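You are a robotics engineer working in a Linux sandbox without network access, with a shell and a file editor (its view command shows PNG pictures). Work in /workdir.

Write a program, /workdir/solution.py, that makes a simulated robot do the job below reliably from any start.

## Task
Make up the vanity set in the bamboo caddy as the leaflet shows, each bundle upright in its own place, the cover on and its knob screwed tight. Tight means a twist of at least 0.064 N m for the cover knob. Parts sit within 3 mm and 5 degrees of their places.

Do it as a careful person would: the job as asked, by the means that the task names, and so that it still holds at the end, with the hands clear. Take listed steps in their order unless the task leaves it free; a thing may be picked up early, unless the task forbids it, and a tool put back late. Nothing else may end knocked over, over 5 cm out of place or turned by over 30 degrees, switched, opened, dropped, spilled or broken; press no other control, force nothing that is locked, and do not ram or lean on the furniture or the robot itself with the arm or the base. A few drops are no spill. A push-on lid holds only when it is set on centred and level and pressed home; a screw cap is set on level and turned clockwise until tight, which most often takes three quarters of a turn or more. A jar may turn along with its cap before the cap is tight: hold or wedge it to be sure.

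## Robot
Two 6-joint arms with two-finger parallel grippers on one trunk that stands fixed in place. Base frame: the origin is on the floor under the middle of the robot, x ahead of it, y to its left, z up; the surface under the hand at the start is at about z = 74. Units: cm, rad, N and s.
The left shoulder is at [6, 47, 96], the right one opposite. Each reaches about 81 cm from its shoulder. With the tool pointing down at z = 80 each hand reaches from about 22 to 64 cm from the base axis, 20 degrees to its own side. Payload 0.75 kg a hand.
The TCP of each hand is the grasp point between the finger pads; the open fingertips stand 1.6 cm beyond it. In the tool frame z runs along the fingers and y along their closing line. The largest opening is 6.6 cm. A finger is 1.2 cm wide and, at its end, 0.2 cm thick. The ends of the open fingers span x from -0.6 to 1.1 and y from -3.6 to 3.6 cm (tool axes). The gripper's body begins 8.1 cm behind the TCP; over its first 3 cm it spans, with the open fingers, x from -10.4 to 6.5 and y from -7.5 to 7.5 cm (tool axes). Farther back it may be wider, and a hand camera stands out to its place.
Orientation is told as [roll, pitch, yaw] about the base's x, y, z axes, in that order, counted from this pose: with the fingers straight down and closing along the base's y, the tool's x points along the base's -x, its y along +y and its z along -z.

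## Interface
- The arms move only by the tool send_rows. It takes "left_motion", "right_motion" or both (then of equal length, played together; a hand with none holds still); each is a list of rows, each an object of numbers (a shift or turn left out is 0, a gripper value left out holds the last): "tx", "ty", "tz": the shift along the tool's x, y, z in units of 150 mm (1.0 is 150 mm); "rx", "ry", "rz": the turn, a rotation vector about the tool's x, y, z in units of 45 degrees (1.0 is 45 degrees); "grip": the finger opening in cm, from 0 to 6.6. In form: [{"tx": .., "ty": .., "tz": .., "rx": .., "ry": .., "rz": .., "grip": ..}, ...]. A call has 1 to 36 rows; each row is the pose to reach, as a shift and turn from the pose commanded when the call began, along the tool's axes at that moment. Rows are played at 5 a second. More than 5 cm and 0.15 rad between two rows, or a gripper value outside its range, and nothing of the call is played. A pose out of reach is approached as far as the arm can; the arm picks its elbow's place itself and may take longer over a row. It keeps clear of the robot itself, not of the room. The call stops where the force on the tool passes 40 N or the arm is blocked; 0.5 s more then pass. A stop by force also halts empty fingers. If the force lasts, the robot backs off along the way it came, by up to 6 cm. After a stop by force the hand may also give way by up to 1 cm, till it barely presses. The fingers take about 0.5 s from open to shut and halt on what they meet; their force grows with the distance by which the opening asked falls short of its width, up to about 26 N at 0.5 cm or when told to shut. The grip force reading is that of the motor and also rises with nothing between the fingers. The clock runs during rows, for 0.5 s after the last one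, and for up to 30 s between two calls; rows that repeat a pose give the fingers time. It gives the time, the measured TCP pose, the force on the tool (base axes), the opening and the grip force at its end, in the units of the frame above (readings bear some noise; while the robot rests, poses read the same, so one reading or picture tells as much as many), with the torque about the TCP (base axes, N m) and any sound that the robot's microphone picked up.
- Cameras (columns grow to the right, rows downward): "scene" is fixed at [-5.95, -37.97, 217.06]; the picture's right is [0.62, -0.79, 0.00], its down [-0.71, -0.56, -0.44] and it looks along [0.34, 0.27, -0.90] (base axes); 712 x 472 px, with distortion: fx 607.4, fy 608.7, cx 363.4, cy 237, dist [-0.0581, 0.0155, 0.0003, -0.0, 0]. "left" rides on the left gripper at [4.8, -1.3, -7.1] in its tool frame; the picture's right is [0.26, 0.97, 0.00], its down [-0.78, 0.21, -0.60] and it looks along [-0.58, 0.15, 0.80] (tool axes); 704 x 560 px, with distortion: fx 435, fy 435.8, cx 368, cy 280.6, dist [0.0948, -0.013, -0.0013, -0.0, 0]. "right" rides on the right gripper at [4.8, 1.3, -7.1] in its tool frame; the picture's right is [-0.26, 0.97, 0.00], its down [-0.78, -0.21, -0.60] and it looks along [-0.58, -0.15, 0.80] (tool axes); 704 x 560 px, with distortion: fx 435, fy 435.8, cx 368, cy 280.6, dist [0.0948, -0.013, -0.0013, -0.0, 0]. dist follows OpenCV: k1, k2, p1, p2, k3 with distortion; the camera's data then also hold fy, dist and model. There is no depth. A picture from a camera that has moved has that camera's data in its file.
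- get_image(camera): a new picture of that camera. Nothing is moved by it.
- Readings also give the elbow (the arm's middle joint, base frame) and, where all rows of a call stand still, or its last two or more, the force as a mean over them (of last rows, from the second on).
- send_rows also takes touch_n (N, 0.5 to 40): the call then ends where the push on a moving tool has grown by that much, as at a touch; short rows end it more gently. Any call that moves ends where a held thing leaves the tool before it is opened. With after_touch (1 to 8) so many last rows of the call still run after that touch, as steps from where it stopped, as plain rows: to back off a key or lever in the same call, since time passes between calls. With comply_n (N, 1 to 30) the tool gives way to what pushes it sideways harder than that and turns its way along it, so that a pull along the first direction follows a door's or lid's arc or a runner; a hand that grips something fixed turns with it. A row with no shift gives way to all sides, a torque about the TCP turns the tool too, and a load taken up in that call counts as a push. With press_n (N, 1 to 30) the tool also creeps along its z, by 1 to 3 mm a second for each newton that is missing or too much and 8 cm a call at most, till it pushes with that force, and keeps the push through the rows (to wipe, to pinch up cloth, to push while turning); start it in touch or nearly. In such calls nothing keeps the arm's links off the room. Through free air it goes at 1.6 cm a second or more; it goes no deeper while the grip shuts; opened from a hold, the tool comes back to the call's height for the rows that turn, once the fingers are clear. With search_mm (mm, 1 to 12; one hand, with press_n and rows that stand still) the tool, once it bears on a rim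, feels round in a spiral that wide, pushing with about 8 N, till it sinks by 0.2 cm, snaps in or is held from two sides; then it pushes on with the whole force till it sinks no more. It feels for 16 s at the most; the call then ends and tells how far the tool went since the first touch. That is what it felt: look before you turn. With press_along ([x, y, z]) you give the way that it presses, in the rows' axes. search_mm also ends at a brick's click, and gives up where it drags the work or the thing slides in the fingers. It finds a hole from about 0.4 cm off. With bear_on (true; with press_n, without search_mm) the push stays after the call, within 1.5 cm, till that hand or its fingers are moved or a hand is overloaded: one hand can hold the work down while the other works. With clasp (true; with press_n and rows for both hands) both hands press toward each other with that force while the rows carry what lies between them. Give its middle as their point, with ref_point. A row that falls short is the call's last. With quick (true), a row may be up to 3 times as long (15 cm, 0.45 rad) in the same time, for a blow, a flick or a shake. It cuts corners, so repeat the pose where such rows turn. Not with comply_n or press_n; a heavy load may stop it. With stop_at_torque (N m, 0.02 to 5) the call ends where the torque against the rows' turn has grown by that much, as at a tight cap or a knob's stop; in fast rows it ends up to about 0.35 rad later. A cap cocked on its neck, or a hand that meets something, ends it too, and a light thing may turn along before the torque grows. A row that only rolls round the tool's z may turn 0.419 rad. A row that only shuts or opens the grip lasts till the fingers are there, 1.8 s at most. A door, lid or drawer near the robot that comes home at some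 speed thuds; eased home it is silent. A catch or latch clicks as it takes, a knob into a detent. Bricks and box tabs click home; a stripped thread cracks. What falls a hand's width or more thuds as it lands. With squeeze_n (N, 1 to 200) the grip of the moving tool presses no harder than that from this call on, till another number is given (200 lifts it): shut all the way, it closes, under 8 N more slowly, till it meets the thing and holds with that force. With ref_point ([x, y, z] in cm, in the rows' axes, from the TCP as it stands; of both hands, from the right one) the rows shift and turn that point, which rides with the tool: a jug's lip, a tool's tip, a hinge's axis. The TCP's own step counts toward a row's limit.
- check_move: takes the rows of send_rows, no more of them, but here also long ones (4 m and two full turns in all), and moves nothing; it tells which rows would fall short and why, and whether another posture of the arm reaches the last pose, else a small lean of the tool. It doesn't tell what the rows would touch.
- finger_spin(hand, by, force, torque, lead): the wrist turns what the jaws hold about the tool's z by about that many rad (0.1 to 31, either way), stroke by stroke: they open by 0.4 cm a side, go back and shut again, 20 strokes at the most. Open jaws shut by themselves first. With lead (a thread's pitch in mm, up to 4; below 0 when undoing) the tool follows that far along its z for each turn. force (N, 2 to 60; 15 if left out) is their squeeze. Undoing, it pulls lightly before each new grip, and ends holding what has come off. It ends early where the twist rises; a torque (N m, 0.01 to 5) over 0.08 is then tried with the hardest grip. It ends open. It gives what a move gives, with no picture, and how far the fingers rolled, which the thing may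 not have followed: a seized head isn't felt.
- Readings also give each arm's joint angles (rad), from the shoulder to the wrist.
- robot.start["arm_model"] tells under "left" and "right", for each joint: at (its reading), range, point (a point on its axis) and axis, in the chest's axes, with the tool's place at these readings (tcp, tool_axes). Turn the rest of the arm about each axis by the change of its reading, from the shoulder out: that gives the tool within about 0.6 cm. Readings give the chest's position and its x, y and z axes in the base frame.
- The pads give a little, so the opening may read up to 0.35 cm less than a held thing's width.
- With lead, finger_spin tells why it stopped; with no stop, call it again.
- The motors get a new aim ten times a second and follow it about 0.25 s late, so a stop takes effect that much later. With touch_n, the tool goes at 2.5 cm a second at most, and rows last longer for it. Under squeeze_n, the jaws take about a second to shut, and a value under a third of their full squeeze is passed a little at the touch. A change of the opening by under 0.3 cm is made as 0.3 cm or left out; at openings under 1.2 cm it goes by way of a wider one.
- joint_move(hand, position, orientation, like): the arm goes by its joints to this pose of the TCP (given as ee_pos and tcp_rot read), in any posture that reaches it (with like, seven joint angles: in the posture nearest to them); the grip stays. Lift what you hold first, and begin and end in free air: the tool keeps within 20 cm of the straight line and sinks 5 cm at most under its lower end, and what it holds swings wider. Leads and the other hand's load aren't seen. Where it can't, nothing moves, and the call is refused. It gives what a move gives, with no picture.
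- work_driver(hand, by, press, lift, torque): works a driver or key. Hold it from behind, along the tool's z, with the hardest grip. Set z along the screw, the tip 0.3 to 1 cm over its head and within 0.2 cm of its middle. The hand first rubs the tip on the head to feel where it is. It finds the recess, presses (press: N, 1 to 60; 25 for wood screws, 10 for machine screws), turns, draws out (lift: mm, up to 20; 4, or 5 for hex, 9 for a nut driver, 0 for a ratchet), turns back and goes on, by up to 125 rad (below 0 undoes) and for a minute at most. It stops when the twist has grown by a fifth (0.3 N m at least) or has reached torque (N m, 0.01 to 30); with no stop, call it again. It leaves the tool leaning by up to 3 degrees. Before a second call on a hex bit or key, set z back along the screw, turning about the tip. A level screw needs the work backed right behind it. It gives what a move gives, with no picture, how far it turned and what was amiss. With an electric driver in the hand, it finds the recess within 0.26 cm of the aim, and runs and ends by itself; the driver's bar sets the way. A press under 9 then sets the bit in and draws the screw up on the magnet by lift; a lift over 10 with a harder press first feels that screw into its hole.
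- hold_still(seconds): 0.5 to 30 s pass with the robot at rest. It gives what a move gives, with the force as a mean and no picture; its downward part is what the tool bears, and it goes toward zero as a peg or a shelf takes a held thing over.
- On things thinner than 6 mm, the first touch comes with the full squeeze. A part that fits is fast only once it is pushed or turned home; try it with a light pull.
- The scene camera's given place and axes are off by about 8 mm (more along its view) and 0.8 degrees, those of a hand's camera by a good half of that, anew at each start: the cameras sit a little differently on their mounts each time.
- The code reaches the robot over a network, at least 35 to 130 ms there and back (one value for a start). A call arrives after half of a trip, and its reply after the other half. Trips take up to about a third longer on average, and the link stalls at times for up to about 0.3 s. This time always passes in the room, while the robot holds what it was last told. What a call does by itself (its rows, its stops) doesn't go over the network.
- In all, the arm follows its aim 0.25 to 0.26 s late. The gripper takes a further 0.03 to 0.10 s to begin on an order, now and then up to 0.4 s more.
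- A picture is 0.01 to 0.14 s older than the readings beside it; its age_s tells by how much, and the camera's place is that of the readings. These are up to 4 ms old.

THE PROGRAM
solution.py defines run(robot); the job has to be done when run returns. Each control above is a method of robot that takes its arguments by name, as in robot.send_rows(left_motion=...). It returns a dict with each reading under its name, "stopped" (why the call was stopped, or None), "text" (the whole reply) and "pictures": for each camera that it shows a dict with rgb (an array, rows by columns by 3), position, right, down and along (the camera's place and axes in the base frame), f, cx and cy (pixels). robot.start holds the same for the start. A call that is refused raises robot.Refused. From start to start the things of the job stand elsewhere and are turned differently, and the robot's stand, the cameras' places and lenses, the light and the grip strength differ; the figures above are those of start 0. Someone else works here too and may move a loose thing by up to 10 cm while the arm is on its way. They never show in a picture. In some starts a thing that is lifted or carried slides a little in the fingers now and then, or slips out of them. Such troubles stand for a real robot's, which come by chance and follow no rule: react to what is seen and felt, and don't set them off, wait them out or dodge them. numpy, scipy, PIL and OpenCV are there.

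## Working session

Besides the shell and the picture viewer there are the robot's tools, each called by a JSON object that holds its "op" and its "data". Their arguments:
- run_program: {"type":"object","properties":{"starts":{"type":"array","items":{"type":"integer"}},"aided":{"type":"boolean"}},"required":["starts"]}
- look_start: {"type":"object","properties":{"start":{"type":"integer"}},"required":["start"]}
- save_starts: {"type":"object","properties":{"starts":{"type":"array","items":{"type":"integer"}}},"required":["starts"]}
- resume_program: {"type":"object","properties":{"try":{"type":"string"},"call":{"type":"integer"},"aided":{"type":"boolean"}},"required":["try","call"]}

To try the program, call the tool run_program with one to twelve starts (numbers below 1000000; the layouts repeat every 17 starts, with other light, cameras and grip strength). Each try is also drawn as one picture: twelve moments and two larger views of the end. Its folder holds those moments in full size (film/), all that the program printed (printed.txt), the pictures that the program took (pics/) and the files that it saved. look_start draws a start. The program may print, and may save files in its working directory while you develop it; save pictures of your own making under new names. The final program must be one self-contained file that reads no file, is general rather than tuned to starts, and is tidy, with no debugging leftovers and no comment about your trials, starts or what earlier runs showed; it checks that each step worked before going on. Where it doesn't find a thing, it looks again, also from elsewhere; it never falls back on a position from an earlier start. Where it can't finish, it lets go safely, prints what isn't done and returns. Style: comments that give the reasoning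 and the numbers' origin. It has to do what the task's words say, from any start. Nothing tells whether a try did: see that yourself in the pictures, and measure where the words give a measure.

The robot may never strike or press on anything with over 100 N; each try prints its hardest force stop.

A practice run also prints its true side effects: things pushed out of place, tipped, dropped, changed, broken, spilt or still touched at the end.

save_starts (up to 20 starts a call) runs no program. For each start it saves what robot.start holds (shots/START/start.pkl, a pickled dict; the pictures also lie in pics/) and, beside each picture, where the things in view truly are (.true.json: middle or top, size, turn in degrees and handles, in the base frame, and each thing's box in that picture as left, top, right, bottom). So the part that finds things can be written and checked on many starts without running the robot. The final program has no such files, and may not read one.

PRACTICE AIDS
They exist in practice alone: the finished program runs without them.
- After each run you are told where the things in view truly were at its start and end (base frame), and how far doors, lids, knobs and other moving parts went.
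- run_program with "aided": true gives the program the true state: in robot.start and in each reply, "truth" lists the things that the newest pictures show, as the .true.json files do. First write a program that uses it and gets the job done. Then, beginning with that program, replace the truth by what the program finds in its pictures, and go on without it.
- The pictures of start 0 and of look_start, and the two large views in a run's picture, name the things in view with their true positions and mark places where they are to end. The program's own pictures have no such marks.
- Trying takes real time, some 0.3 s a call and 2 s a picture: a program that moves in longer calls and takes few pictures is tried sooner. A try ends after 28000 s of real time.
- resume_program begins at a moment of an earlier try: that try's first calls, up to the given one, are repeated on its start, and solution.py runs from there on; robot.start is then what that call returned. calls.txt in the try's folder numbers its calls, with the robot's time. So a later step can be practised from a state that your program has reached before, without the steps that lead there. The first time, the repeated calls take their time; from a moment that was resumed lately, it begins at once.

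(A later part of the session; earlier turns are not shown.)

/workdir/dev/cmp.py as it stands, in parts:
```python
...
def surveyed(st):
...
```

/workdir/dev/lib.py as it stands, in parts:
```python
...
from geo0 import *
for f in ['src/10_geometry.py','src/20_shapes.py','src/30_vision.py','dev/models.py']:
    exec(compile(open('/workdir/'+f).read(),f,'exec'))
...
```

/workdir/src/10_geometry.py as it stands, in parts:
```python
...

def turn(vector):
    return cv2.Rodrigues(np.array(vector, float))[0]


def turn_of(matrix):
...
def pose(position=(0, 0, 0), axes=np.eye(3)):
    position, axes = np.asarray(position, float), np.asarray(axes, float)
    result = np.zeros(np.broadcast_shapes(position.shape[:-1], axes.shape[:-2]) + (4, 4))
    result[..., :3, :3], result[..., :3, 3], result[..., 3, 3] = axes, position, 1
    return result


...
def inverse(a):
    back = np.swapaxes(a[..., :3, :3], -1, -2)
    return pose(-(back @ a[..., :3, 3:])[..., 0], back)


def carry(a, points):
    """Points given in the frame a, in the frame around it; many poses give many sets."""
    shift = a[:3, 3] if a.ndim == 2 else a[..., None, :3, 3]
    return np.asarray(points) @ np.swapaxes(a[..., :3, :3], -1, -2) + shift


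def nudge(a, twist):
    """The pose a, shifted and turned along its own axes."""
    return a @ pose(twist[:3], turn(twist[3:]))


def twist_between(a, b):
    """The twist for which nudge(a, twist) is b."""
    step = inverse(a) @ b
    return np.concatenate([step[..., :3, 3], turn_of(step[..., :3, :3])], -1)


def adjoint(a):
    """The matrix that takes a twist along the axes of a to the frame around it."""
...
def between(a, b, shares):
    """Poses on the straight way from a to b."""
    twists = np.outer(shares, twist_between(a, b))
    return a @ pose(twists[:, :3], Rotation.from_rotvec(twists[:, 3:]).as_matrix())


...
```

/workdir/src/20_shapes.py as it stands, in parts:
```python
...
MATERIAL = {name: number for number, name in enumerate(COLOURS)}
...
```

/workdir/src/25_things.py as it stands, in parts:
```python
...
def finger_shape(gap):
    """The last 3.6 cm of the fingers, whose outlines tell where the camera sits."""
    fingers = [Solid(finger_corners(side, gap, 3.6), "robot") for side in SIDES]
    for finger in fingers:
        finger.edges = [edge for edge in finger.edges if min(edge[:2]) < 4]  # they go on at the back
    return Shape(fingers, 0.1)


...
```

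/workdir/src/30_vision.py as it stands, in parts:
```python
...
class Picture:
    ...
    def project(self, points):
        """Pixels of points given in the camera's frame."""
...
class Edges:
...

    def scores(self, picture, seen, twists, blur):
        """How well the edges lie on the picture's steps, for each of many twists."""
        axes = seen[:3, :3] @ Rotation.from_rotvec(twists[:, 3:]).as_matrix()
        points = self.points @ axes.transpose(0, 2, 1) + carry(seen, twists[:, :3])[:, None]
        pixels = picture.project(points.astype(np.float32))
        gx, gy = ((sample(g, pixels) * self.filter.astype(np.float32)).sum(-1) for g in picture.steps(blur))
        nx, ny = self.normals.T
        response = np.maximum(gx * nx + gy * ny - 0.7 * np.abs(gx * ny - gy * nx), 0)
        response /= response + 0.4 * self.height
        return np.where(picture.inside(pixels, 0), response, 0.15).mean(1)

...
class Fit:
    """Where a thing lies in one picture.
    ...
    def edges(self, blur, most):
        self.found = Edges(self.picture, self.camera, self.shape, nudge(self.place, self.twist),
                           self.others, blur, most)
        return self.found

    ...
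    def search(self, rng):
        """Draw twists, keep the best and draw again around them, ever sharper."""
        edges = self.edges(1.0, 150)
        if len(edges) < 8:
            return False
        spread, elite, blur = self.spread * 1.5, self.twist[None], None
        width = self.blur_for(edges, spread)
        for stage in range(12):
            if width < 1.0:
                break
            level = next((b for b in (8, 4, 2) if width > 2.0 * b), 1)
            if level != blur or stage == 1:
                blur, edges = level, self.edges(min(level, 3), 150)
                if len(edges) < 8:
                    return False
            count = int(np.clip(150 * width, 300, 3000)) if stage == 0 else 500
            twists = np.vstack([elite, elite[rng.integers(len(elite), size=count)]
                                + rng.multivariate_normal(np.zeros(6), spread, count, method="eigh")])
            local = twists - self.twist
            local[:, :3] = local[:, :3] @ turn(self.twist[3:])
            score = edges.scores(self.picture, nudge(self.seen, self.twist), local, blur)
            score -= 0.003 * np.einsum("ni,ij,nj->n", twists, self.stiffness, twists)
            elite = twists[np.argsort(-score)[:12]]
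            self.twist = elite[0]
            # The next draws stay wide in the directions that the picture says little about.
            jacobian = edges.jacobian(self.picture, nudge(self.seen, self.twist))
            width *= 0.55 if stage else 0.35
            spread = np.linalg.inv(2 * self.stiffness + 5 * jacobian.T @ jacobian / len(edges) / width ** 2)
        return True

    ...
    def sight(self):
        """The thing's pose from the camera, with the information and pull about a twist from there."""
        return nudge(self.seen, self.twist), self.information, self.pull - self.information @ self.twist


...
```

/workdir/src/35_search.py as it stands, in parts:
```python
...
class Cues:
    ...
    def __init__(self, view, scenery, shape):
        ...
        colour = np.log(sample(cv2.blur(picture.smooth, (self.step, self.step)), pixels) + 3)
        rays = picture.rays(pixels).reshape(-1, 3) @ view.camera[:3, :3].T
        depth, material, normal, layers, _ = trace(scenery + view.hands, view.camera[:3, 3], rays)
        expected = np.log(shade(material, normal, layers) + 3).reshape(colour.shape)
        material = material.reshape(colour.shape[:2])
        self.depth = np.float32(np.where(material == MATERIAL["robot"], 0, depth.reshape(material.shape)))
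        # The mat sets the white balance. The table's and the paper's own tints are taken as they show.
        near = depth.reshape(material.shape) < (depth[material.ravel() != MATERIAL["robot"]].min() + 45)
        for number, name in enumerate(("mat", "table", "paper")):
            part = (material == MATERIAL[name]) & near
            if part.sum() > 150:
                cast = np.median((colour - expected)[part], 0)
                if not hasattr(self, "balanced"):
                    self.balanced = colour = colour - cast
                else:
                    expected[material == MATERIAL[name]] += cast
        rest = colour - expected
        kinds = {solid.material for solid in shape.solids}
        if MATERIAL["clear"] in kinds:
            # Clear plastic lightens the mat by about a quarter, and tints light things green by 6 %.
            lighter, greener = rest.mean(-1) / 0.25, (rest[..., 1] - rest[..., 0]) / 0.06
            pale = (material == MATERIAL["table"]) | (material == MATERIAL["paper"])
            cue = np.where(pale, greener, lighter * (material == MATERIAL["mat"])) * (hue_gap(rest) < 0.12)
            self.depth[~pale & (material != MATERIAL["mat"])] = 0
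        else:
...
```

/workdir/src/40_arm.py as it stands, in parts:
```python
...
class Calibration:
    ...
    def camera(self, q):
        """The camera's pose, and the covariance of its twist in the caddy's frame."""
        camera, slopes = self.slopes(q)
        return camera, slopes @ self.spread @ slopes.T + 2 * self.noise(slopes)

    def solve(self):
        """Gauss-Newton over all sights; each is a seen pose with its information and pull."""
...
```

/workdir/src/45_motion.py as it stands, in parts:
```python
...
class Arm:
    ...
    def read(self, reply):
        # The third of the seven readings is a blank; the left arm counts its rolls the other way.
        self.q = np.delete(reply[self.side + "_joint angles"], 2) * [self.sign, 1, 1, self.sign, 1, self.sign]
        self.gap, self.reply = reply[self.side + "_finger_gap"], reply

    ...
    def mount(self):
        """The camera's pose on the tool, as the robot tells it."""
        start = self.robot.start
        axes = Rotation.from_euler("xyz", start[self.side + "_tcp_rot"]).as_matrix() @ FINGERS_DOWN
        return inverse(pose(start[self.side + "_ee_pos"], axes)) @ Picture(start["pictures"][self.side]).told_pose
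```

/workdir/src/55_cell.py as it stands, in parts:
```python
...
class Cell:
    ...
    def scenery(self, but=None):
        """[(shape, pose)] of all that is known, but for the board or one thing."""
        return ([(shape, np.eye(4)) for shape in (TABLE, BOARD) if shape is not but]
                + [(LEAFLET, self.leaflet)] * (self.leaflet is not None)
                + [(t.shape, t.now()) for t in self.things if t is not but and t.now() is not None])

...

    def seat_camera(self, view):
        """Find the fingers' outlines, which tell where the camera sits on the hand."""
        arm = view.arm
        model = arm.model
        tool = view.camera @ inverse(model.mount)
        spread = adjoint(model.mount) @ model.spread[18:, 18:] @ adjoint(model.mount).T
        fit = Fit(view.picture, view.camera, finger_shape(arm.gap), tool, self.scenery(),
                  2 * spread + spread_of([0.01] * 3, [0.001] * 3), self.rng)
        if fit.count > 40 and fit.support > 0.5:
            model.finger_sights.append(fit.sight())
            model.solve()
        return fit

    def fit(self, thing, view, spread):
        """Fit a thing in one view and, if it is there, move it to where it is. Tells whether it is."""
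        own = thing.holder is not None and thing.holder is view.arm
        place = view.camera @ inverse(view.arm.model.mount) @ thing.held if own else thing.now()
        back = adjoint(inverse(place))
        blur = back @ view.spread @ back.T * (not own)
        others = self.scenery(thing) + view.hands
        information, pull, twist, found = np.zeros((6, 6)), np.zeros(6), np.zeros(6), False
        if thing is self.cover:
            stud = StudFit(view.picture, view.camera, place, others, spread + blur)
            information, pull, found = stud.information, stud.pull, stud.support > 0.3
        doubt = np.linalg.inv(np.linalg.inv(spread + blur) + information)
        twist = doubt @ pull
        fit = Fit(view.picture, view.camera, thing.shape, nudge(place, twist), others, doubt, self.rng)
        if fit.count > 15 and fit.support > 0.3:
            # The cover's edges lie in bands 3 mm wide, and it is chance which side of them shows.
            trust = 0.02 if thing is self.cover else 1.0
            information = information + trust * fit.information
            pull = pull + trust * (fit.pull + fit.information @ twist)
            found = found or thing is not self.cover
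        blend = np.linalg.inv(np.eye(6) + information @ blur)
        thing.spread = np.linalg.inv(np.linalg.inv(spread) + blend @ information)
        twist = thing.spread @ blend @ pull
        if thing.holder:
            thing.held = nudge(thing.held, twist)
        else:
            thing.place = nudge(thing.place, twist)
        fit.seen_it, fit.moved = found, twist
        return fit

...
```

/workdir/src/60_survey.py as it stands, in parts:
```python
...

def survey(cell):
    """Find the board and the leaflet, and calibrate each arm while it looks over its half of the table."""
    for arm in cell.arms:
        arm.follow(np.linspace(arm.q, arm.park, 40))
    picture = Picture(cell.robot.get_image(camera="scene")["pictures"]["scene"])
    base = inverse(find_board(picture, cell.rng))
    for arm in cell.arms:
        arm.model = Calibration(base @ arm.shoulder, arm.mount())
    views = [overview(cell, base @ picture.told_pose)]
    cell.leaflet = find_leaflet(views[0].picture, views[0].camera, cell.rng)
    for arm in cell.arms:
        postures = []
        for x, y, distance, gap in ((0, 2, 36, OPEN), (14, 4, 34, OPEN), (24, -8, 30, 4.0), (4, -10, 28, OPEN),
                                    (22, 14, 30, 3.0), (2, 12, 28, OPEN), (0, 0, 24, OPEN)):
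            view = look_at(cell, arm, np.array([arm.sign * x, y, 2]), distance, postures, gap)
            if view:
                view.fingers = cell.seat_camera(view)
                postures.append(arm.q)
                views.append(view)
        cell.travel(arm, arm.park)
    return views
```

```bash
cd /workdir; cat dev/aid.py dev/e5.py dev/e6.py dev/cmp.py dev/fake.py dev/plan_test.py dev/sh.py; cat /tmp/a.py
```

```text
import pickle, time
np.set_printoptions(linewidth=200,suppress=True,precision=2)
NAMES={'pink swabs':'pink','pad stack':'blue','black swabs':'black','cover':'clear','knob':'knob'}
def truth_setup(robot):
    c=Cell(robot); T=robot.start['truth']; cad=[t for t in T if 'caddy' in t['name']][0]
    c.base=inverse(hinge(Z,np.radians(cad['yaw']),[*cad['centre'][:2],74.9]))
    for a in c.arms: a.model=Calibration(c.base@a.shoulder,a.mount())
    for d,(x,y) in zip(c.dividers,HOLDERS): d.place=pose((x,y,3.6))
    for t in c.things[2:]:
        u=[u for u in T if NAMES[t.name] in u['name']][0]
        t.place=c.base@hinge(Z,np.radians(u['yaw']),np.array(u['centre'])-(0,0,.5*(t is c.cover)))@hinge(Y,np.radians(u['tilt']))
    for t in c.things[2:]:
        if t.place is None: print('no',t.name)
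    for t in c.things: t.spread=spread_of([.2,.2,.03],[.01,.01,.03])
    c.leaflet=block((-40,40),(26,40),(0,26)); c.shots=[]
    return c
def overlay(view,fits,name,s=1):
    pic=view.picture; im=(255*(pic.rgb/255)**.8).astype(np.uint8)
    for f in fits:
        if f is None or not f.count: continue
        for p,g in zip(f.found.pixels,f.good):
            x,y=np.round(p).astype(int); im[y:y+2,x:x+2]=(0,255,0) if g else (255,0,0)
    cv2.imwrite(name+'.jpg',im[...,::-1])
def keep(c,view,tag):
    c.shots.append(dict(tag=tag,side=view.arm.side,rgb=view.picture.rgb.astype(np.uint8),lens=(view.picture.focal,view.picture.centre,view.picture.dist),camera=view.camera,spread=view.spread,
       tools=[h[1] for h in view.hands],gaps=[a.gap for a in c.arms],qs=[a.q for a in c.arms],mount=view.arm.model.mount,things={t.name:t.now() for t in c.things}))
def view_pose(c,arm,target,dist,lean=None,spin=None,n=400,minroom=3):
    rng=c.rng; R=Rotation.from_rotvec(np.c_[rng.uniform(-1.1,1.1,(n,2)),np.zeros(n)]).as_matrix()@hinge(Z,rng.uniform(-np.pi,np.pi,n))[:,:3,:3]@FINGERS_DOWN
    along=(R@arm.model.mount[:3,:3]@unit([0,-.25,1])); P=pose(np.array(target)-dist*along-R@arm.model.mount[:3,3],R)
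    q=arm.model.angles(P); ok=within_range(q)&(abs(q[:,3])<1.6); q,P,along=q[ok],P[ok],along[ok]
    f,b=c.room(arm,q,c.blocks()); ok=np.minimum(f,b)>minroom
    return q[ok],P[ok],along[ok]
def calibrate(c,arm,n=7):
    done=[]
    for i in range(n):
        q,P,al=view_pose(c,arm,(c.rng.uniform(-6,6),2,2),[36,34,30,28,26,28,24,24][i],minroom=3.9)
        score=np.min([length((q-d)*[1,1,1,.7,1,.4]) for d in done],0) if done else -length(q-arm.q)
        q=q[np.argmax(np.minimum(score,1.0)-.15*length(q-arm.q))]; done.append(q)
        c.travel(arm,q,grip=(6.6,6.6,4.0,6.6,3.0,6.6,6.6,6.6)[i]); v=c.look(arm); f=c.seat_camera(v) if i<5 else None
        print(arm.side,i,'board',v.board.count,round(v.board.support,2),v.board.twist*[1,1,1,57,57,57],'fingers',f and (f.count,round(f.support,2),f.twist*[1,1,1,57,57,57]),'lag',(arm.q-q)*1000)
        overlay(v,[v.board,f],f'cal_{arm.side}{i}'); keep(c,v,'cal')
    print(arm.model.errors.reshape(4,6)*[1,1,1,1,1,1]); print(np.sqrt(np.diag(arm.model.spread)).reshape(4,6)*10); print(arm.friction.state.T*1000)
def logged(robot):
    log=[]; send=Arm.send
    def wrap(self,commands,grip=None,**k):
        c0=self.command.copy(); q0=self.q.copy(); send(self,commands,grip,**k)
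        log.append(dict(side=self.side,c0=c0,q0=q0,cmds=np.array(commands),q=self.q.copy(),F=np.r_[self.reply.get(self.side+'_mean force',self.reply[self.side+'_force']),self.reply[self.side+'_wrist_torque']],gap=self.gap,gf=self.reply[self.side+'_gripper_force'],tag=getattr(robot,'tag_',''),t=self.reply['time']))
    Arm.send=wrap; return log
class Spy:
    """Wraps the robot: counts calls, keeps the last truth."""
    def __init__(s,robot,n=0): s.r=robot; s.n=n; s.start=robot.start; s.Refused=robot.Refused; s.truth=robot.start.get('truth'); s.last=robot.start
    def __getattr__(s,k):
        f=getattr(s.r,k)
        def g(**kw):
            o=f(**kw); s.n+=1; s.last=o
            if k=='get_image': s.truth=o.get('truth')
            else:
                for w in ('sound','heard','thud','click','crack'):
                    if w in o.get('text',''): print('   SOUND',[l for l in o['text'].splitlines() if w in l]); break
            return o
        return g
def save(c,name):
    d=dict(n=c.robot.n,base=getattr(c,'base',None),leaflet=c.leaflet,arms=[dict(model=dict(a.model.__dict__),fr=dict(a.friction.__dict__),command=a.command) for a in c.arms],
        things=[dict(place=t.place,spread=t.spread,held=t.held,holder=t.holder and c.arms.index(t.holder)) for t in c.things])
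    pickle.dump(d,open(name+'.ck','wb')); print('CHECKPOINT',name,'call',c.robot.n)
def load(robot,path):
    d=pickle.load(open('/workdir/runs/'+path+'.ck','rb')); robot.n=d['n']; c=Cell(robot); c.base=d['base']; c.leaflet=d['leaflet']; c.shots=[]
    for a,e in zip(c.arms,d['arms']):
        a.model=Calibration(np.eye(4),np.eye(4)); a.model.__dict__.update(e['model']); a.friction.__dict__.update(e['fr'] if e['fr']['state'].ndim==1 else {}); a.command=e['command']
    for t,e in zip(c.things,d['things']):
        t.place,t.spread,t.held=e['place'],e['spread'],e['held']; t.holder=None if e['holder'] is None else c.arms[e['holder']]
        if t.holder: t.holder.load=t
    return c
def show(P):
    return f"{P[:3,3]} tilt({np.degrees(P[0,2]*np.sign(P[2,2])):.1f},{np.degrees(P[1,2]*np.sign(P[2,2])):.1f}) yaw {(np.degrees(np.arctan2(P[1,1],P[0,1])))%180-90:.1f}"
def true_of(c,t):
    T=[u for u in (c.robot.truth or []) if NAMES.get(t.name,'divider') in u['name']]
    if not T: return 'no truth'
    u=min(T,key=lambda u:length(carry(c.base,u['centre'])-t.now()[:3,3]))
    return f"true {carry(c.base,u['centre'])-(0,0,.5*(t is c.cover))} tilt {u['tilt']} yaw {u['yaw']+np.degrees(np.arctan2(c.base[1,0],c.base[0,0])):.0f}"
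def verbose():
    fit0=Cell.fit; send0=Arm.send; k=[0]
    def fit(c,t,v,spread,*a,**kw):
        f=fit0(c,t,v,spread,*a,**kw); k[0]+=1; nm=f'v{k[0]:03d}'
        overlay(v,[v.board,f],nm); keep(c,v,nm)
        print(f'{nm} #{c.robot.n} {t.name} B{v.board.count}/{v.board.support:.2f} {length(v.board.twist[:3]):.2f} T{f.count}/{f.support:.2f} tw{f.moved*[1,1,1,57,57,57]} {show(t.now())} | {true_of(c,t)}')
        return f
    def send(a,commands,grip=None,**kw):
        try: send0(a,commands,grip,**kw)
        finally:
            r=a.reply; print(f"     #{a.robot.n} {a.side[0]} n{len(commands)} lag{((a.q-a.command)*1000).round().astype(int)} F{np.array(r[a.side+'_force']).round()} M{np.array(r[a.side+'_wrist_torque'])} gap {a.gap:.2f} gf {r[a.side+'_gripper_force']:.1f}",show(a.load.now()) if a.load else carry(a.tool,PAD))
    Cell.fit=fit; Arm.send=send
def goals(c):
    return [pose((x,0,3.9)) for x in SLOTS]+[pose((x,0,.6+t.half[2])) for x,t in zip((-5,0,5),c.bundles)]+[pose((0,0,6.05)),pose((0,0,10.25))]
def run(robot):
    robot=Spy(robot); c=load(robot,'009_start3/done4'); verbose(); log=logged(Spy); c.cover.place=raised(c.cover.place,-.1)
    try:
        G=goals(c)
        for k in (5,6):
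            t=c.things[k]; g=G[k]
            m=best_move(c,t,t.place,g); print(t.name,m.arm.side,m.cost,m.grasp.tool[:3,2:].T)
            o=c.other(m.arm)
            if length(o.q-o.park)>.2: c.travel(o,o.park)
            take(c,t,m); save(c,f'took{k}')
            if k==6: break
            seat_cover(c,t,m.goal); let_go(c,t,m.grasp.opening); c.fit(t,c.look(m.arm),resting_spread(t.place,.2)); t.place=g; save(c,f'done{k}')
        arm=m.arm; g=m.goal
        bring(c,t,g,2.2); line_up(t,raised(g,1.4),.07); c.fit(t,c.look(arm),held_spread(t,.4)); line_up(t,raised(g,1.3),.07); save(c,'over')
        steer(t,raised(g,.3),.3,free=False); arm.press((0,0,-3)); c.fit(t,c.look(arm),held_spread(t,.4)); save(c,'on')
        rel=inverse(pose(t.now()[:3,3]))@arm.tool; z=t.now()[2,3]
        A=np.radians(np.arange(-180,181,5)); Q=arm.model.angles(pose((0,0,z))@hinge(Z,A)@rel); ok=within_range(Q)&(Q[:,2]>.7); print(''.join('#' if o else '.' for o in ok))
        i=36; lo=hi=i
        while lo>0 and ok[lo-1]: lo-=1
        while hi<72 and ok[hi+1]: hi+=1
        lo,hi=A[lo],A[hi]; print(lo,hi); a0=0
        arm.load=None; t.place=pose((0,0,z)); t.holder=None
        def arc(a,b,z): return arm.model.angles(pose((0,0,z))@hinge(Z,np.linspace(a,b,30))@rel)
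        last=None; still=0
        def back():
            arm.relax(); arm.grip(3.6); a=twist_between(pose(axes=rel[:3,:3]),pose(axes=arm.tool[:3,:3])); now=(rel[:3,:3]@a[3:])[2]
            arm.follow(arc(now,hi,z),4.4); arm.aim(pose((0,0,z))@hinge(Z,hi)@rel,within=.15)
        for k in range(40):
            try: arm.follow(arc(a0,lo,z-.1),4.0,free=False,stop_at_torque=(.06,.1,.08)[k%3])
            except Trouble as e: print('STOP',(.06,.1,.08)[k%3],arm.reply['stopped'])
            z=max(10.25,z-.1*(a0-lo)/6.283)
            c.look(arm); s=true_of(c,t); print('stroke',k,'z %.2f'%z,s,'|',true_of(c,c.cover))
            yaw=int(s.split()[-1]); still+=last is not None and abs((yaw-last+180)%360-180)<8 and z<10.33; last=yaw
            back(); a0=hi
            if still>=3: break
            arm.grip(0,10)
            if arm.gap<2: break
        for sq in (8,12,16,20,200):
            arm.grip(0,sq); print('SQ',sq)
            for a,b in zip(np.linspace(hi,hi-1,6),np.linspace(hi,hi-1,6)[1:]): arm.follow(arc(a,b,z),2.0,free=False)
            c.look(arm); print('ladder',sq,true_of(c,t),'|',true_of(c,c.cover)); back()
        arm.line(arm.tool@pose((0,0,-5)))
    finally: pickle.dump(c.shots,open('shots.pkl','wb')); pickle.dump(log,open('log.pkl','wb'))
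def run(robot):
    robot=Spy(robot); c=Cell(robot); c.shots=[]; t0=time.time()
    for d,(x,y) in zip(c.dividers,HOLDERS): d.place=pose((x,y,3.6))
    V=survey(c)
    T=robot.start.get('truth')
    for i,v in enumerate(V):
        f=getattr(v,'fingers',None)

        overlay(v,[v.board,f],f'v{i:02d}')
        c.shots.append(dict(side=v.arm and v.arm.side,rgb=v.picture.rgb.astype(np.uint8),lens=(v.picture.focal,v.picture.centre,v.picture.dist),camera=v.camera,spread=v.spread,tools=[h[1] for h in v.hands],gaps=getattr(v,'gaps',[]),leaflet=c.leaflet,support=v.board.support,count=v.board.count))
    print(np.array([v.board.support for v in V]))
    print('leaflet',c.leaflet is not None and show(c.leaflet),'real',time.time()-t0)
    pickle.dump(c.shots,open('shots.pkl','wb')); save(c,'surveyed')
import sys,pickle,glob,json; import numpy as np
G={}; exec(compile(''.join(open(f).read() for f in sorted(glob.glob('/workdir/src/*.py')))+open('/workdir/dev/aid.py').read(),'src','exec'),G); globals().update(G)
def pic_of(s):
    f,c,d=s['lens']; return Picture(dict(rgb=s['rgb'],f=f[0],fy=f[1],cx=c[0],cy=c[1],dist=d,right=[1,0,0],down=[0,1,0],along=[0,0,1],position=[0,0,0]))
def shots(run): return pickle.load(open(glob.glob(f'/workdir/runs/{run}*/shots.pkl')[0],'rb'))
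def render(pic,cam,things):
    u,v=np.meshgrid(np.arange(pic.size[0]),np.arange(pic.size[1])); r=pic.rays(np.stack([u,v],-1).reshape(-1,2))@cam[:3,:3].T
    d,m,n,l,o=trace(things,cam[:3,3],r); return shade(m,n,l).reshape(*u.shape,3).astype(np.uint8)
def wire(im,pic,cam,shape,place,col=(255,0,0),k=1,o=(0,0),solids=None):
    for s in (solids or shape.solids):
        for a,b,*_ in s.edges:
            P=carry(inverse(cam)@place,np.linspace(s.points[a],s.points[b],16)); P=P[P[:,2]>1]
            if len(P)>1: cv2.polylines(im,[np.round(((pic.project(P)-o+.5)*k-.5)*16).astype(np.int32)],False,col,1,cv2.LINE_AA,4)
def sheet(ims,cols,out='/tmp/s.png',scale=1):
    ims=[cv2.resize(np.clip(i,0,255).astype(np.uint8),None,fx=scale,fy=scale,interpolation=cv2.INTER_AREA) for i in ims]
    h=max(i.shape[0] for i in ims); w=max(i.shape[1] for i in ims); W=np.zeros((h*((len(ims)+cols-1)//cols),w*cols,3),np.uint8)
    for k,i in enumerate(ims): W[k//cols*h:k//cols*h+i.shape[0],k%cols*w:k%cols*w+i.shape[1]]=i if i.ndim==3 else i[...,None]
    cv2.imwrite(out,W[...,::-1])
def stretch(im,lo=2,hi=98):
    im=cv2.GaussianBlur(im.astype(np.float32),(0,0),.8); a,b=np.percentile(im,[lo,hi]); return np.clip((im-a)/(b-a)*255,0,255).astype(np.uint8)
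class NoRobot:
    start=pickle.load(open('/workdir/shots/3/start.pkl','rb'))
def cell_of(s):
    c=Cell(NoRobot)
    for t in c.things: t.place=s['things'][t.name]
    v=View(pic_of(s),s['camera'],s['spread'],[(hand_shape(g),t) for g,t in zip(s['gaps'],s['tools'])]); v.arm=None
    return c,v
def marks(v,fits):
    im=v.picture.rgb.copy()
    for f in fits:
        if f.count:
            for p,g in zip(f.found.pixels,f.good): x,y=np.round(p).astype(int); im[y:y+2,x:x+2]=(0,255,0) if g else (255,0,0)
    return im
def surveyed(st):
    d=sorted(glob.glob(f'/workdir/runs/01[678]_start{st}/shots.pkl'))[-1]; S=pickle.load(open(d,'rb'))
    class R: start=pickle.load(open(f'/workdir/shots/{st}/start.pkl','rb'))
    c=load(R,d.split('runs/')[1].replace('shots.pkl','surveyed')); V=[]
    for s in S:
        v=View(pic_of(s),s['camera'],s['spread'],[(hand_shape(g),t) for g,t in zip(s['gaps'],s['tools'])]); v.arm=s['side'] and c.arms[s['side']=='right']; v.gaps=s['gaps']; V.append(v)
    T=json.load(open(f'/workdir/shots/{st}/pics/000_scene.true.json'))['things']; cad=[t for t in T if 'caddy' in t['name']][0]
    B=inverse(hinge(Z,np.radians(cad['yaw']),[*cad['centre'][:2],74.9])); truth={}
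    for t in c.things[2:]:
        u=[u for u in T if NAMES[t.name] in u['name']][0]
        truth[t.name]=B@hinge(Z,np.radians(u['yaw']),np.array(u['centre'])-(0,0,.5*(t is c.cover)))@(hinge(X,np.radians(u['tilt'])) if t is c.cover else hinge(Y,np.radians(u['tilt'])))
    return c,V,truth
"""A kinematic stand-in for the robot, to catch slips in the code before a real try."""
import sys,os,json,pickle,numpy as np
os.makedirs('/tmp/fake',exist_ok=True); os.chdir('/tmp/fake')
G={}; exec(compile(open('/workdir/solution.py').read(),'/workdir/solution.py','exec'),G); globals().update(G)
class Fake:
    class Refused(Exception): pass
    def __init__(s,st):
        s.start=pickle.load(open(f'/workdir/shots/{st}/start.pkl','rb')); s.start['truth']=json.load(open(f'/workdir/shots/{st}/pics/000_scene.true.json'))['things']
        s.o=dict(s.start); s.calls=0
    def send_rows(s,**k):
        s.calls+=1
        for h,sg in (('left',-1),('right',1)):
            if h+'_motion' not in k: continue
            m=np.array([sg,1,1,sg,1,sg]); T=chain(np.delete(s.o[h+'_joint angles'],2)*m)[-1]; prev=T
            assert len(k[h+'_motion'])<=36
            for r in k[h+'_motion']:
                P=nudge(T,np.array([r[a] for a in('tx','ty','tz','rx','ry','rz')])*np.repeat([15,np.pi/4],3)); d=twist_between(prev,P); prev=P
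                assert length(d[:3])<5 and length(d[3:])<.15,d
                if 'grip' in r: s.o[h+'_finger_gap']=r['grip']
            s.o[h+'_joint angles']=np.insert(angles_for(P)*m,2,0); s.o['time']+=.2*len(k[h+'_motion'])+.5
        return dict(s.o)
    def get_image(s,camera): return dict(s.o,pictures=s.start["pictures"])
if __name__=='__main__':
    r=Fake(int(sys.argv[1])); G['run'](r); print('calls',r.calls,'time',r.o['time'])
import sys,time; sys.path.insert(0,'/workdir/dev')
from fake import *
def desc(c,t,start,m):
    if m is None: return 'NONE'
    a=m.arm; out=f'{a.side[0]} {m.cost:.1f}'
    for P in (start@m.relabel@m.grasp.tool,m.goal@m.grasp.tool):
        out+=f" {np.degrees(np.arccos(-P[2,2])):.0f}{'u' if P[2,0]>0 else 'd'}"
    return out
for st in range(17):
    c=truth_setup(Fake(st)); c.leaflet=None; t0=time.time(); s=f'{st:2d}'
    goals=[pose((x,0,3.9)) for x in SLOTS]+[pose((x,0,.6+t.half[2])) for x,t in zip((-5,0,5),c.bundles)]+[pose((0,0,6.15)),pose((0,0,10.45))]
    for t,g in zip(c.things,goals):
        m=best_move(c,t,t.place,g); s+=f' | {desc(c,t,t.place,m):14s}'; t.place=g
    print(s,round(time.time()-t0,1))
import sys,cv2,numpy as np,glob
d=sys.argv[1]; names=sys.argv[2:]; ims=[]
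for n in names:
    for f in sorted(glob.glob(f'/workdir/runs/{d}*/{n}*')): ims.append(cv2.imread(f))
cols=2 if len(ims)<=4 else 3 if len(ims)<=9 else 4
s=min(1,1500/cols/ims[0].shape[1]); ims=[cv2.resize(i,None,fx=s,fy=s,interpolation=cv2.INTER_AREA) for i in ims]
h=max(i.shape[0] for i in ims); w=max(i.shape[1] for i in ims); W=np.zeros((h*((len(ims)+cols-1)//cols),w*cols,3),np.uint8)
for k,i in enumerate(ims): W[k//cols*h:k//cols*h+i.shape[0],k%cols*w:k%cols*w+i.shape[1]]=i
cv2.imwrite('/tmp/s.png',W)
import sys; sys.path.insert(0,'/workdir/dev')
from cmp import *
def rests_of(t):
    up=[pose((0,0,t.half[2]))]
    if t.kind=='cover': return up
    lie=[hinge(Y,np.pi/2,(0,0,t.half[0]))]
    return up+lie+([hinge(Y,np.pi,(0,0,t.half[2]))] if t.kind=='knob' else [])
ims=[]
for st in map(int,sys.argv[1:]):
    c,V,T=surveyed(st); out=f'{st:2d}'; t0=time.time()
    for t in c.bundles+[c.knob,c.cover]:
        cues=[Cues(v,c.scenery(t),t.shape) for v in V]; t1=time.time()
        H=Hull(t,cues,(-42,-26,-.7),(42,28,8.5)); t2=time.time(); res=[]
        for r in rests_of(t):
            f=lambda rows: level_poses(rows,level_at(rows))@r
            row,s=climb(lambda rows:H.score(f(rows)),(-40,-24,0),(40,26,6.28),12000,c.rng); res.append((s,f(row)))
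        s,P=max(res,key=lambda x:x[0]); t.place=P
        out+=f' | {t.name[:4]} '+'/'.join('%.2f'%x[0] for x in res)+' e%.1f a%.0f'%(length(P[:3,3]-T[t.name][:3,3]),np.degrees(np.arccos(min(1,abs(P[:3,0 if t is c.cover else 2]@T[t.name][:3,0 if t is c.cover else 2])))))
        ims.append(H.share[:,::-1,1:9].mean(2).T*255)
    print(out,'%.1f %.1f %.1f'%(time.time()-t0,t2-t1,time.time()-t2),flush=True)
sheet(ims,10,f'/tmp/s{sys.argv[1]}.png')
```

```bash
cd /workdir; python3 - <<'E'
import re
def sub(f,a,b):
    s=open(f).read(); assert a in s,(f,a); open(f,'w').write(s.replace(a,b))
sub('src/10_geometry.py','''def turn(vector):
    return cv2.Rodrigues(np.array(vector, float))[0]
''','''def turn(vector):
    vector = np.array(vector, float)
    return cv2.Rodrigues(vector)[0] if vector.ndim == 1 else Rotation.from_rotvec(vector).as_matrix()
''')
sub('src/10_geometry.py','''    return a @ pose(twist[:3], turn(twist[3:]))
''','''    return a @ pose(twist[..., :3], turn(twist[..., 3:]))
''')
sub('src/10_geometry.py','''    twists = np.outer(shares, twist_between(a, b))
    return a @ pose(twists[:, :3], Rotation.from_rotvec(twists[:, 3:]).as_matrix())
''','''    return nudge(a, np.outer(shares, twist_between(a, b)))
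''')
sub('src/30_vision.py','''    def scores(self, picture, seen, twists, blur):
        """How well the edges lie on the picture's steps, for each of many twists."""
        axes = seen[:3, :3] @ Rotation.from_rotvec(twists[:, 3:]).as_matrix()
        points = self.points @ axes.transpose(0, 2, 1) + carry(seen, twists[:, :3])[:, None]
        pixels = picture.project(points.astype(np.float32))
''','''    def scores(self, picture, seen, blur):
        """How well the edges lie on the picture's steps, for each of many poses as seen from the camera."""
        pixels = picture.project(carry(seen, self.points).astype(np.float32))
''')
sub('src/30_vision.py','''            local = twists - self.twist
            local[:, :3] = local[:, :3] @ turn(self.twist[3:])
            score = edges.scores(self.picture, nudge(self.seen, self.twist), local, blur)
''','''            score = edges.scores(self.picture, nudge(self.seen, twists), blur)
''')
sub('src/35_search.py','''        for number, name in enumerate(("mat", "table", "paper")):
            part = (material == MATERIAL[name]) & near
            if part.sum() > 150:
                cast = np.median((colour - expected)[part], 0)
                if not hasattr(self, "balanced"):
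                    self.balanced = colour = colour - cast
                else:
                    expected[material == MATERIAL[name]] += cast
''','''        grounds = [material == MATERIAL[name] for name in ("mat", "table", "paper")]
        for number, ground in enumerate(g for g in grounds if (g & near).sum() > 150):
            cast = np.median((colour - expected)[ground & near], 0)
            if number:
                expected[ground] += cast
            else:
                colour = colour - cast
''')
s=open('src/55_cell.py').read()
a=s.index('    def seat_camera(self, view):'); b=s.index('    def fit(self, thing, view, spread):')
open('src/55_cell.py','w').write(s[:a]+s[b:])
sub('src/60_survey.py','''def survey(cell):''','''def seat_camera(cell, views):
    """Find the fingers' outlines, which tell where the camera sits on the hand.

    One view can take a finger's ridge for its outline, so each view's answer is tried in all.
    """
    model = views[0].arm.model

    def fits(mount, spread):
        return [Fit(view.picture, view.camera, finger_shape(view.gap), view.camera @ inverse(mount),
                    cell.scenery(), spread, cell.rng) for view in views]

    wide = 2 * adjoint(model.mount) @ model.PRIOR[18:, 18:] @ adjoint(model.mount).T
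    guesses = [inverse(fit.sight()[0]) for fit in fits(model.mount, wide)]
    best = max((fits(guess, wide / 400) for guess in guesses), key=lambda tried: sum(fit.support for fit in tried))
    model.finger_sights = [fit.sight() for fit in best if fit.count > 40 and fit.support > 0.5]
    model.solve()
    return best


def survey(cell):''')
E
cat > /tmp/f.py <<'E'
import sys; sys.path.insert(0,'/workdir/dev')
from cmp import *
for st in map(int,sys.argv[1:]):
    c,V,T=surveyed(st); out=f'{st:2d}'
    for k,a in enumerate(c.arms):
        t0=time.time(); vs=[v for v in V if v.arm is a]
        for v in vs: v.gap=v.gaps[k]
        m0=a.model.mount.copy(); a.model.finger_sights=[]; a.model.solve(); m1=a.model.mount.copy()
        b=seat_camera(c,vs)
        out+=f" | {np.mean([f.support for f in b]):.2f} {min(f.support for f in b):.2f} d{twist_between(inverse(m0),inverse(a.model.mount))*[1,1,1,57,57,57]} {time.time()-t0:.0f}s"
    print(out,flush=True)
E
export OMP_NUM_THREADS=1 OPENBLAS_NUM_THREADS=1; python3 /tmp/f.py 0 1 2 3 4 5 6 7 8 > /tmp/o1 & python3 /tmp/f.py 9 10 11 12 13 14 15 16 > /tmp/o2; wait; cat /tmp/o1 /tmp/o2
```

```text
 0 | 0.90 0.77 d[ 0.    0.   -0.    0.02 -0.    0.02] 3s | 0.94 0.87 d[ 0.   -0.    0.01 -0.02  0.11 -0.02] 3s
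 1 | 0.94 0.90 d[ 0.    0.   -0.    0.01  0.01  0.01] 3s | 0.93 0.90 d[-0.   -0.   -0.   -0.01 -0.01 -0.  ] 3s
 2 | 0.93 0.84 d[0.   0.   0.   0.02 0.09 0.08] 3s | 0.97 0.95 d[-0.   -0.   -0.   -0.01 -0.02 -0.01] 3s
 3 | 0.86 0.71 d[ 0.    0.    0.   -0.01  0.04  0.02] 3s | 0.94 0.84 d[ 0.   -0.    0.   -0.01  0.04 -0.03] 3s
 4 | 0.94 0.87 d[0.   0.   0.   0.   0.03 0.  ] 3s | 0.91 0.82 d[-0.   -0.   -0.   -0.01 -0.03 -0.02] 3s
 5 | 0.91 0.74 d[-0.    0.    0.   -0.02 -0.02  0.01] 3s | 0.97 0.93 d[ 0.   -0.    0.   -0.01  0.02 -0.04] 3s
 6 | 0.87 0.56 d[ 0.    0.   -0.    0.02  0.03  0.04] 3s | 0.93 0.84 d[ 0.   -0.    0.    0.    0.04 -0.02] 3s
 7 | 0.89 0.70 d[-0.22  0.32  0.7   0.38  0.02  1.39] 3s | 0.88 0.61 d[ 0.   -0.    0.    0.01  0.01  0.  ] 3s
 8 | 0.86 0.66 d[ 0.    0.   -0.    0.03 -0.04  0.02] 3s | 0.91 0.76 d[ 0.   -0.    0.    0.    0.05 -0.  ] 3s
 9 | 0.90 0.61 d[ 0.    0.    0.   -0.    0.    0.03] 3s | 0.93 0.78 d[ 0.   -0.    0.   -0.    0.02 -0.  ] 3s
10 | 0.94 0.85 d[ 0.    0.   -0.    0.01 -0.01  0.01] 3s | 0.96 0.93 d[ 0.   -0.   -0.   -0.01  0.03 -0.04] 3s
11 | 0.90 0.77 d[-0.   -0.   -0.    0.01  0.02 -0.01] 3s | 0.96 0.94 d[ 0.   -0.   -0.   -0.01  0.   -0.01] 3s
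12 | 0.96 0.92 d[-0.    0.    0.    0.01  0.02  0.02] 3s | 0.93 0.84 d[ 0.   -0.    0.   -0.02  0.04 -0.05] 3s
13 | 0.94 0.87 d[ 0.   -0.    0.   -0.    0.04 -0.01] 3s | 0.92 0.80 d[ 0.   -0.    0.    0.01  0.02 -0.04] 3s
14 | 0.93 0.80 d[0.   0.   0.   0.01 0.03 0.02] 3s | 0.90 0.80 d[ 0.   -0.    0.   -0.01  0.03  0.  ] 3s
15 | 0.89 0.71 d[ 0.    0.   -0.    0.    0.02  0.02] 3s | 0.88 0.53 d[-0.   -0.    0.    0.01  0.05 -0.02] 3s
16 | 0.91 0.82 d[ 0.    0.    0.   -0.    0.02  0.  ] 3s | 0.93 0.88 d[ 0.    0.    0.    0.01  0.1  -0.  ] 3s
```

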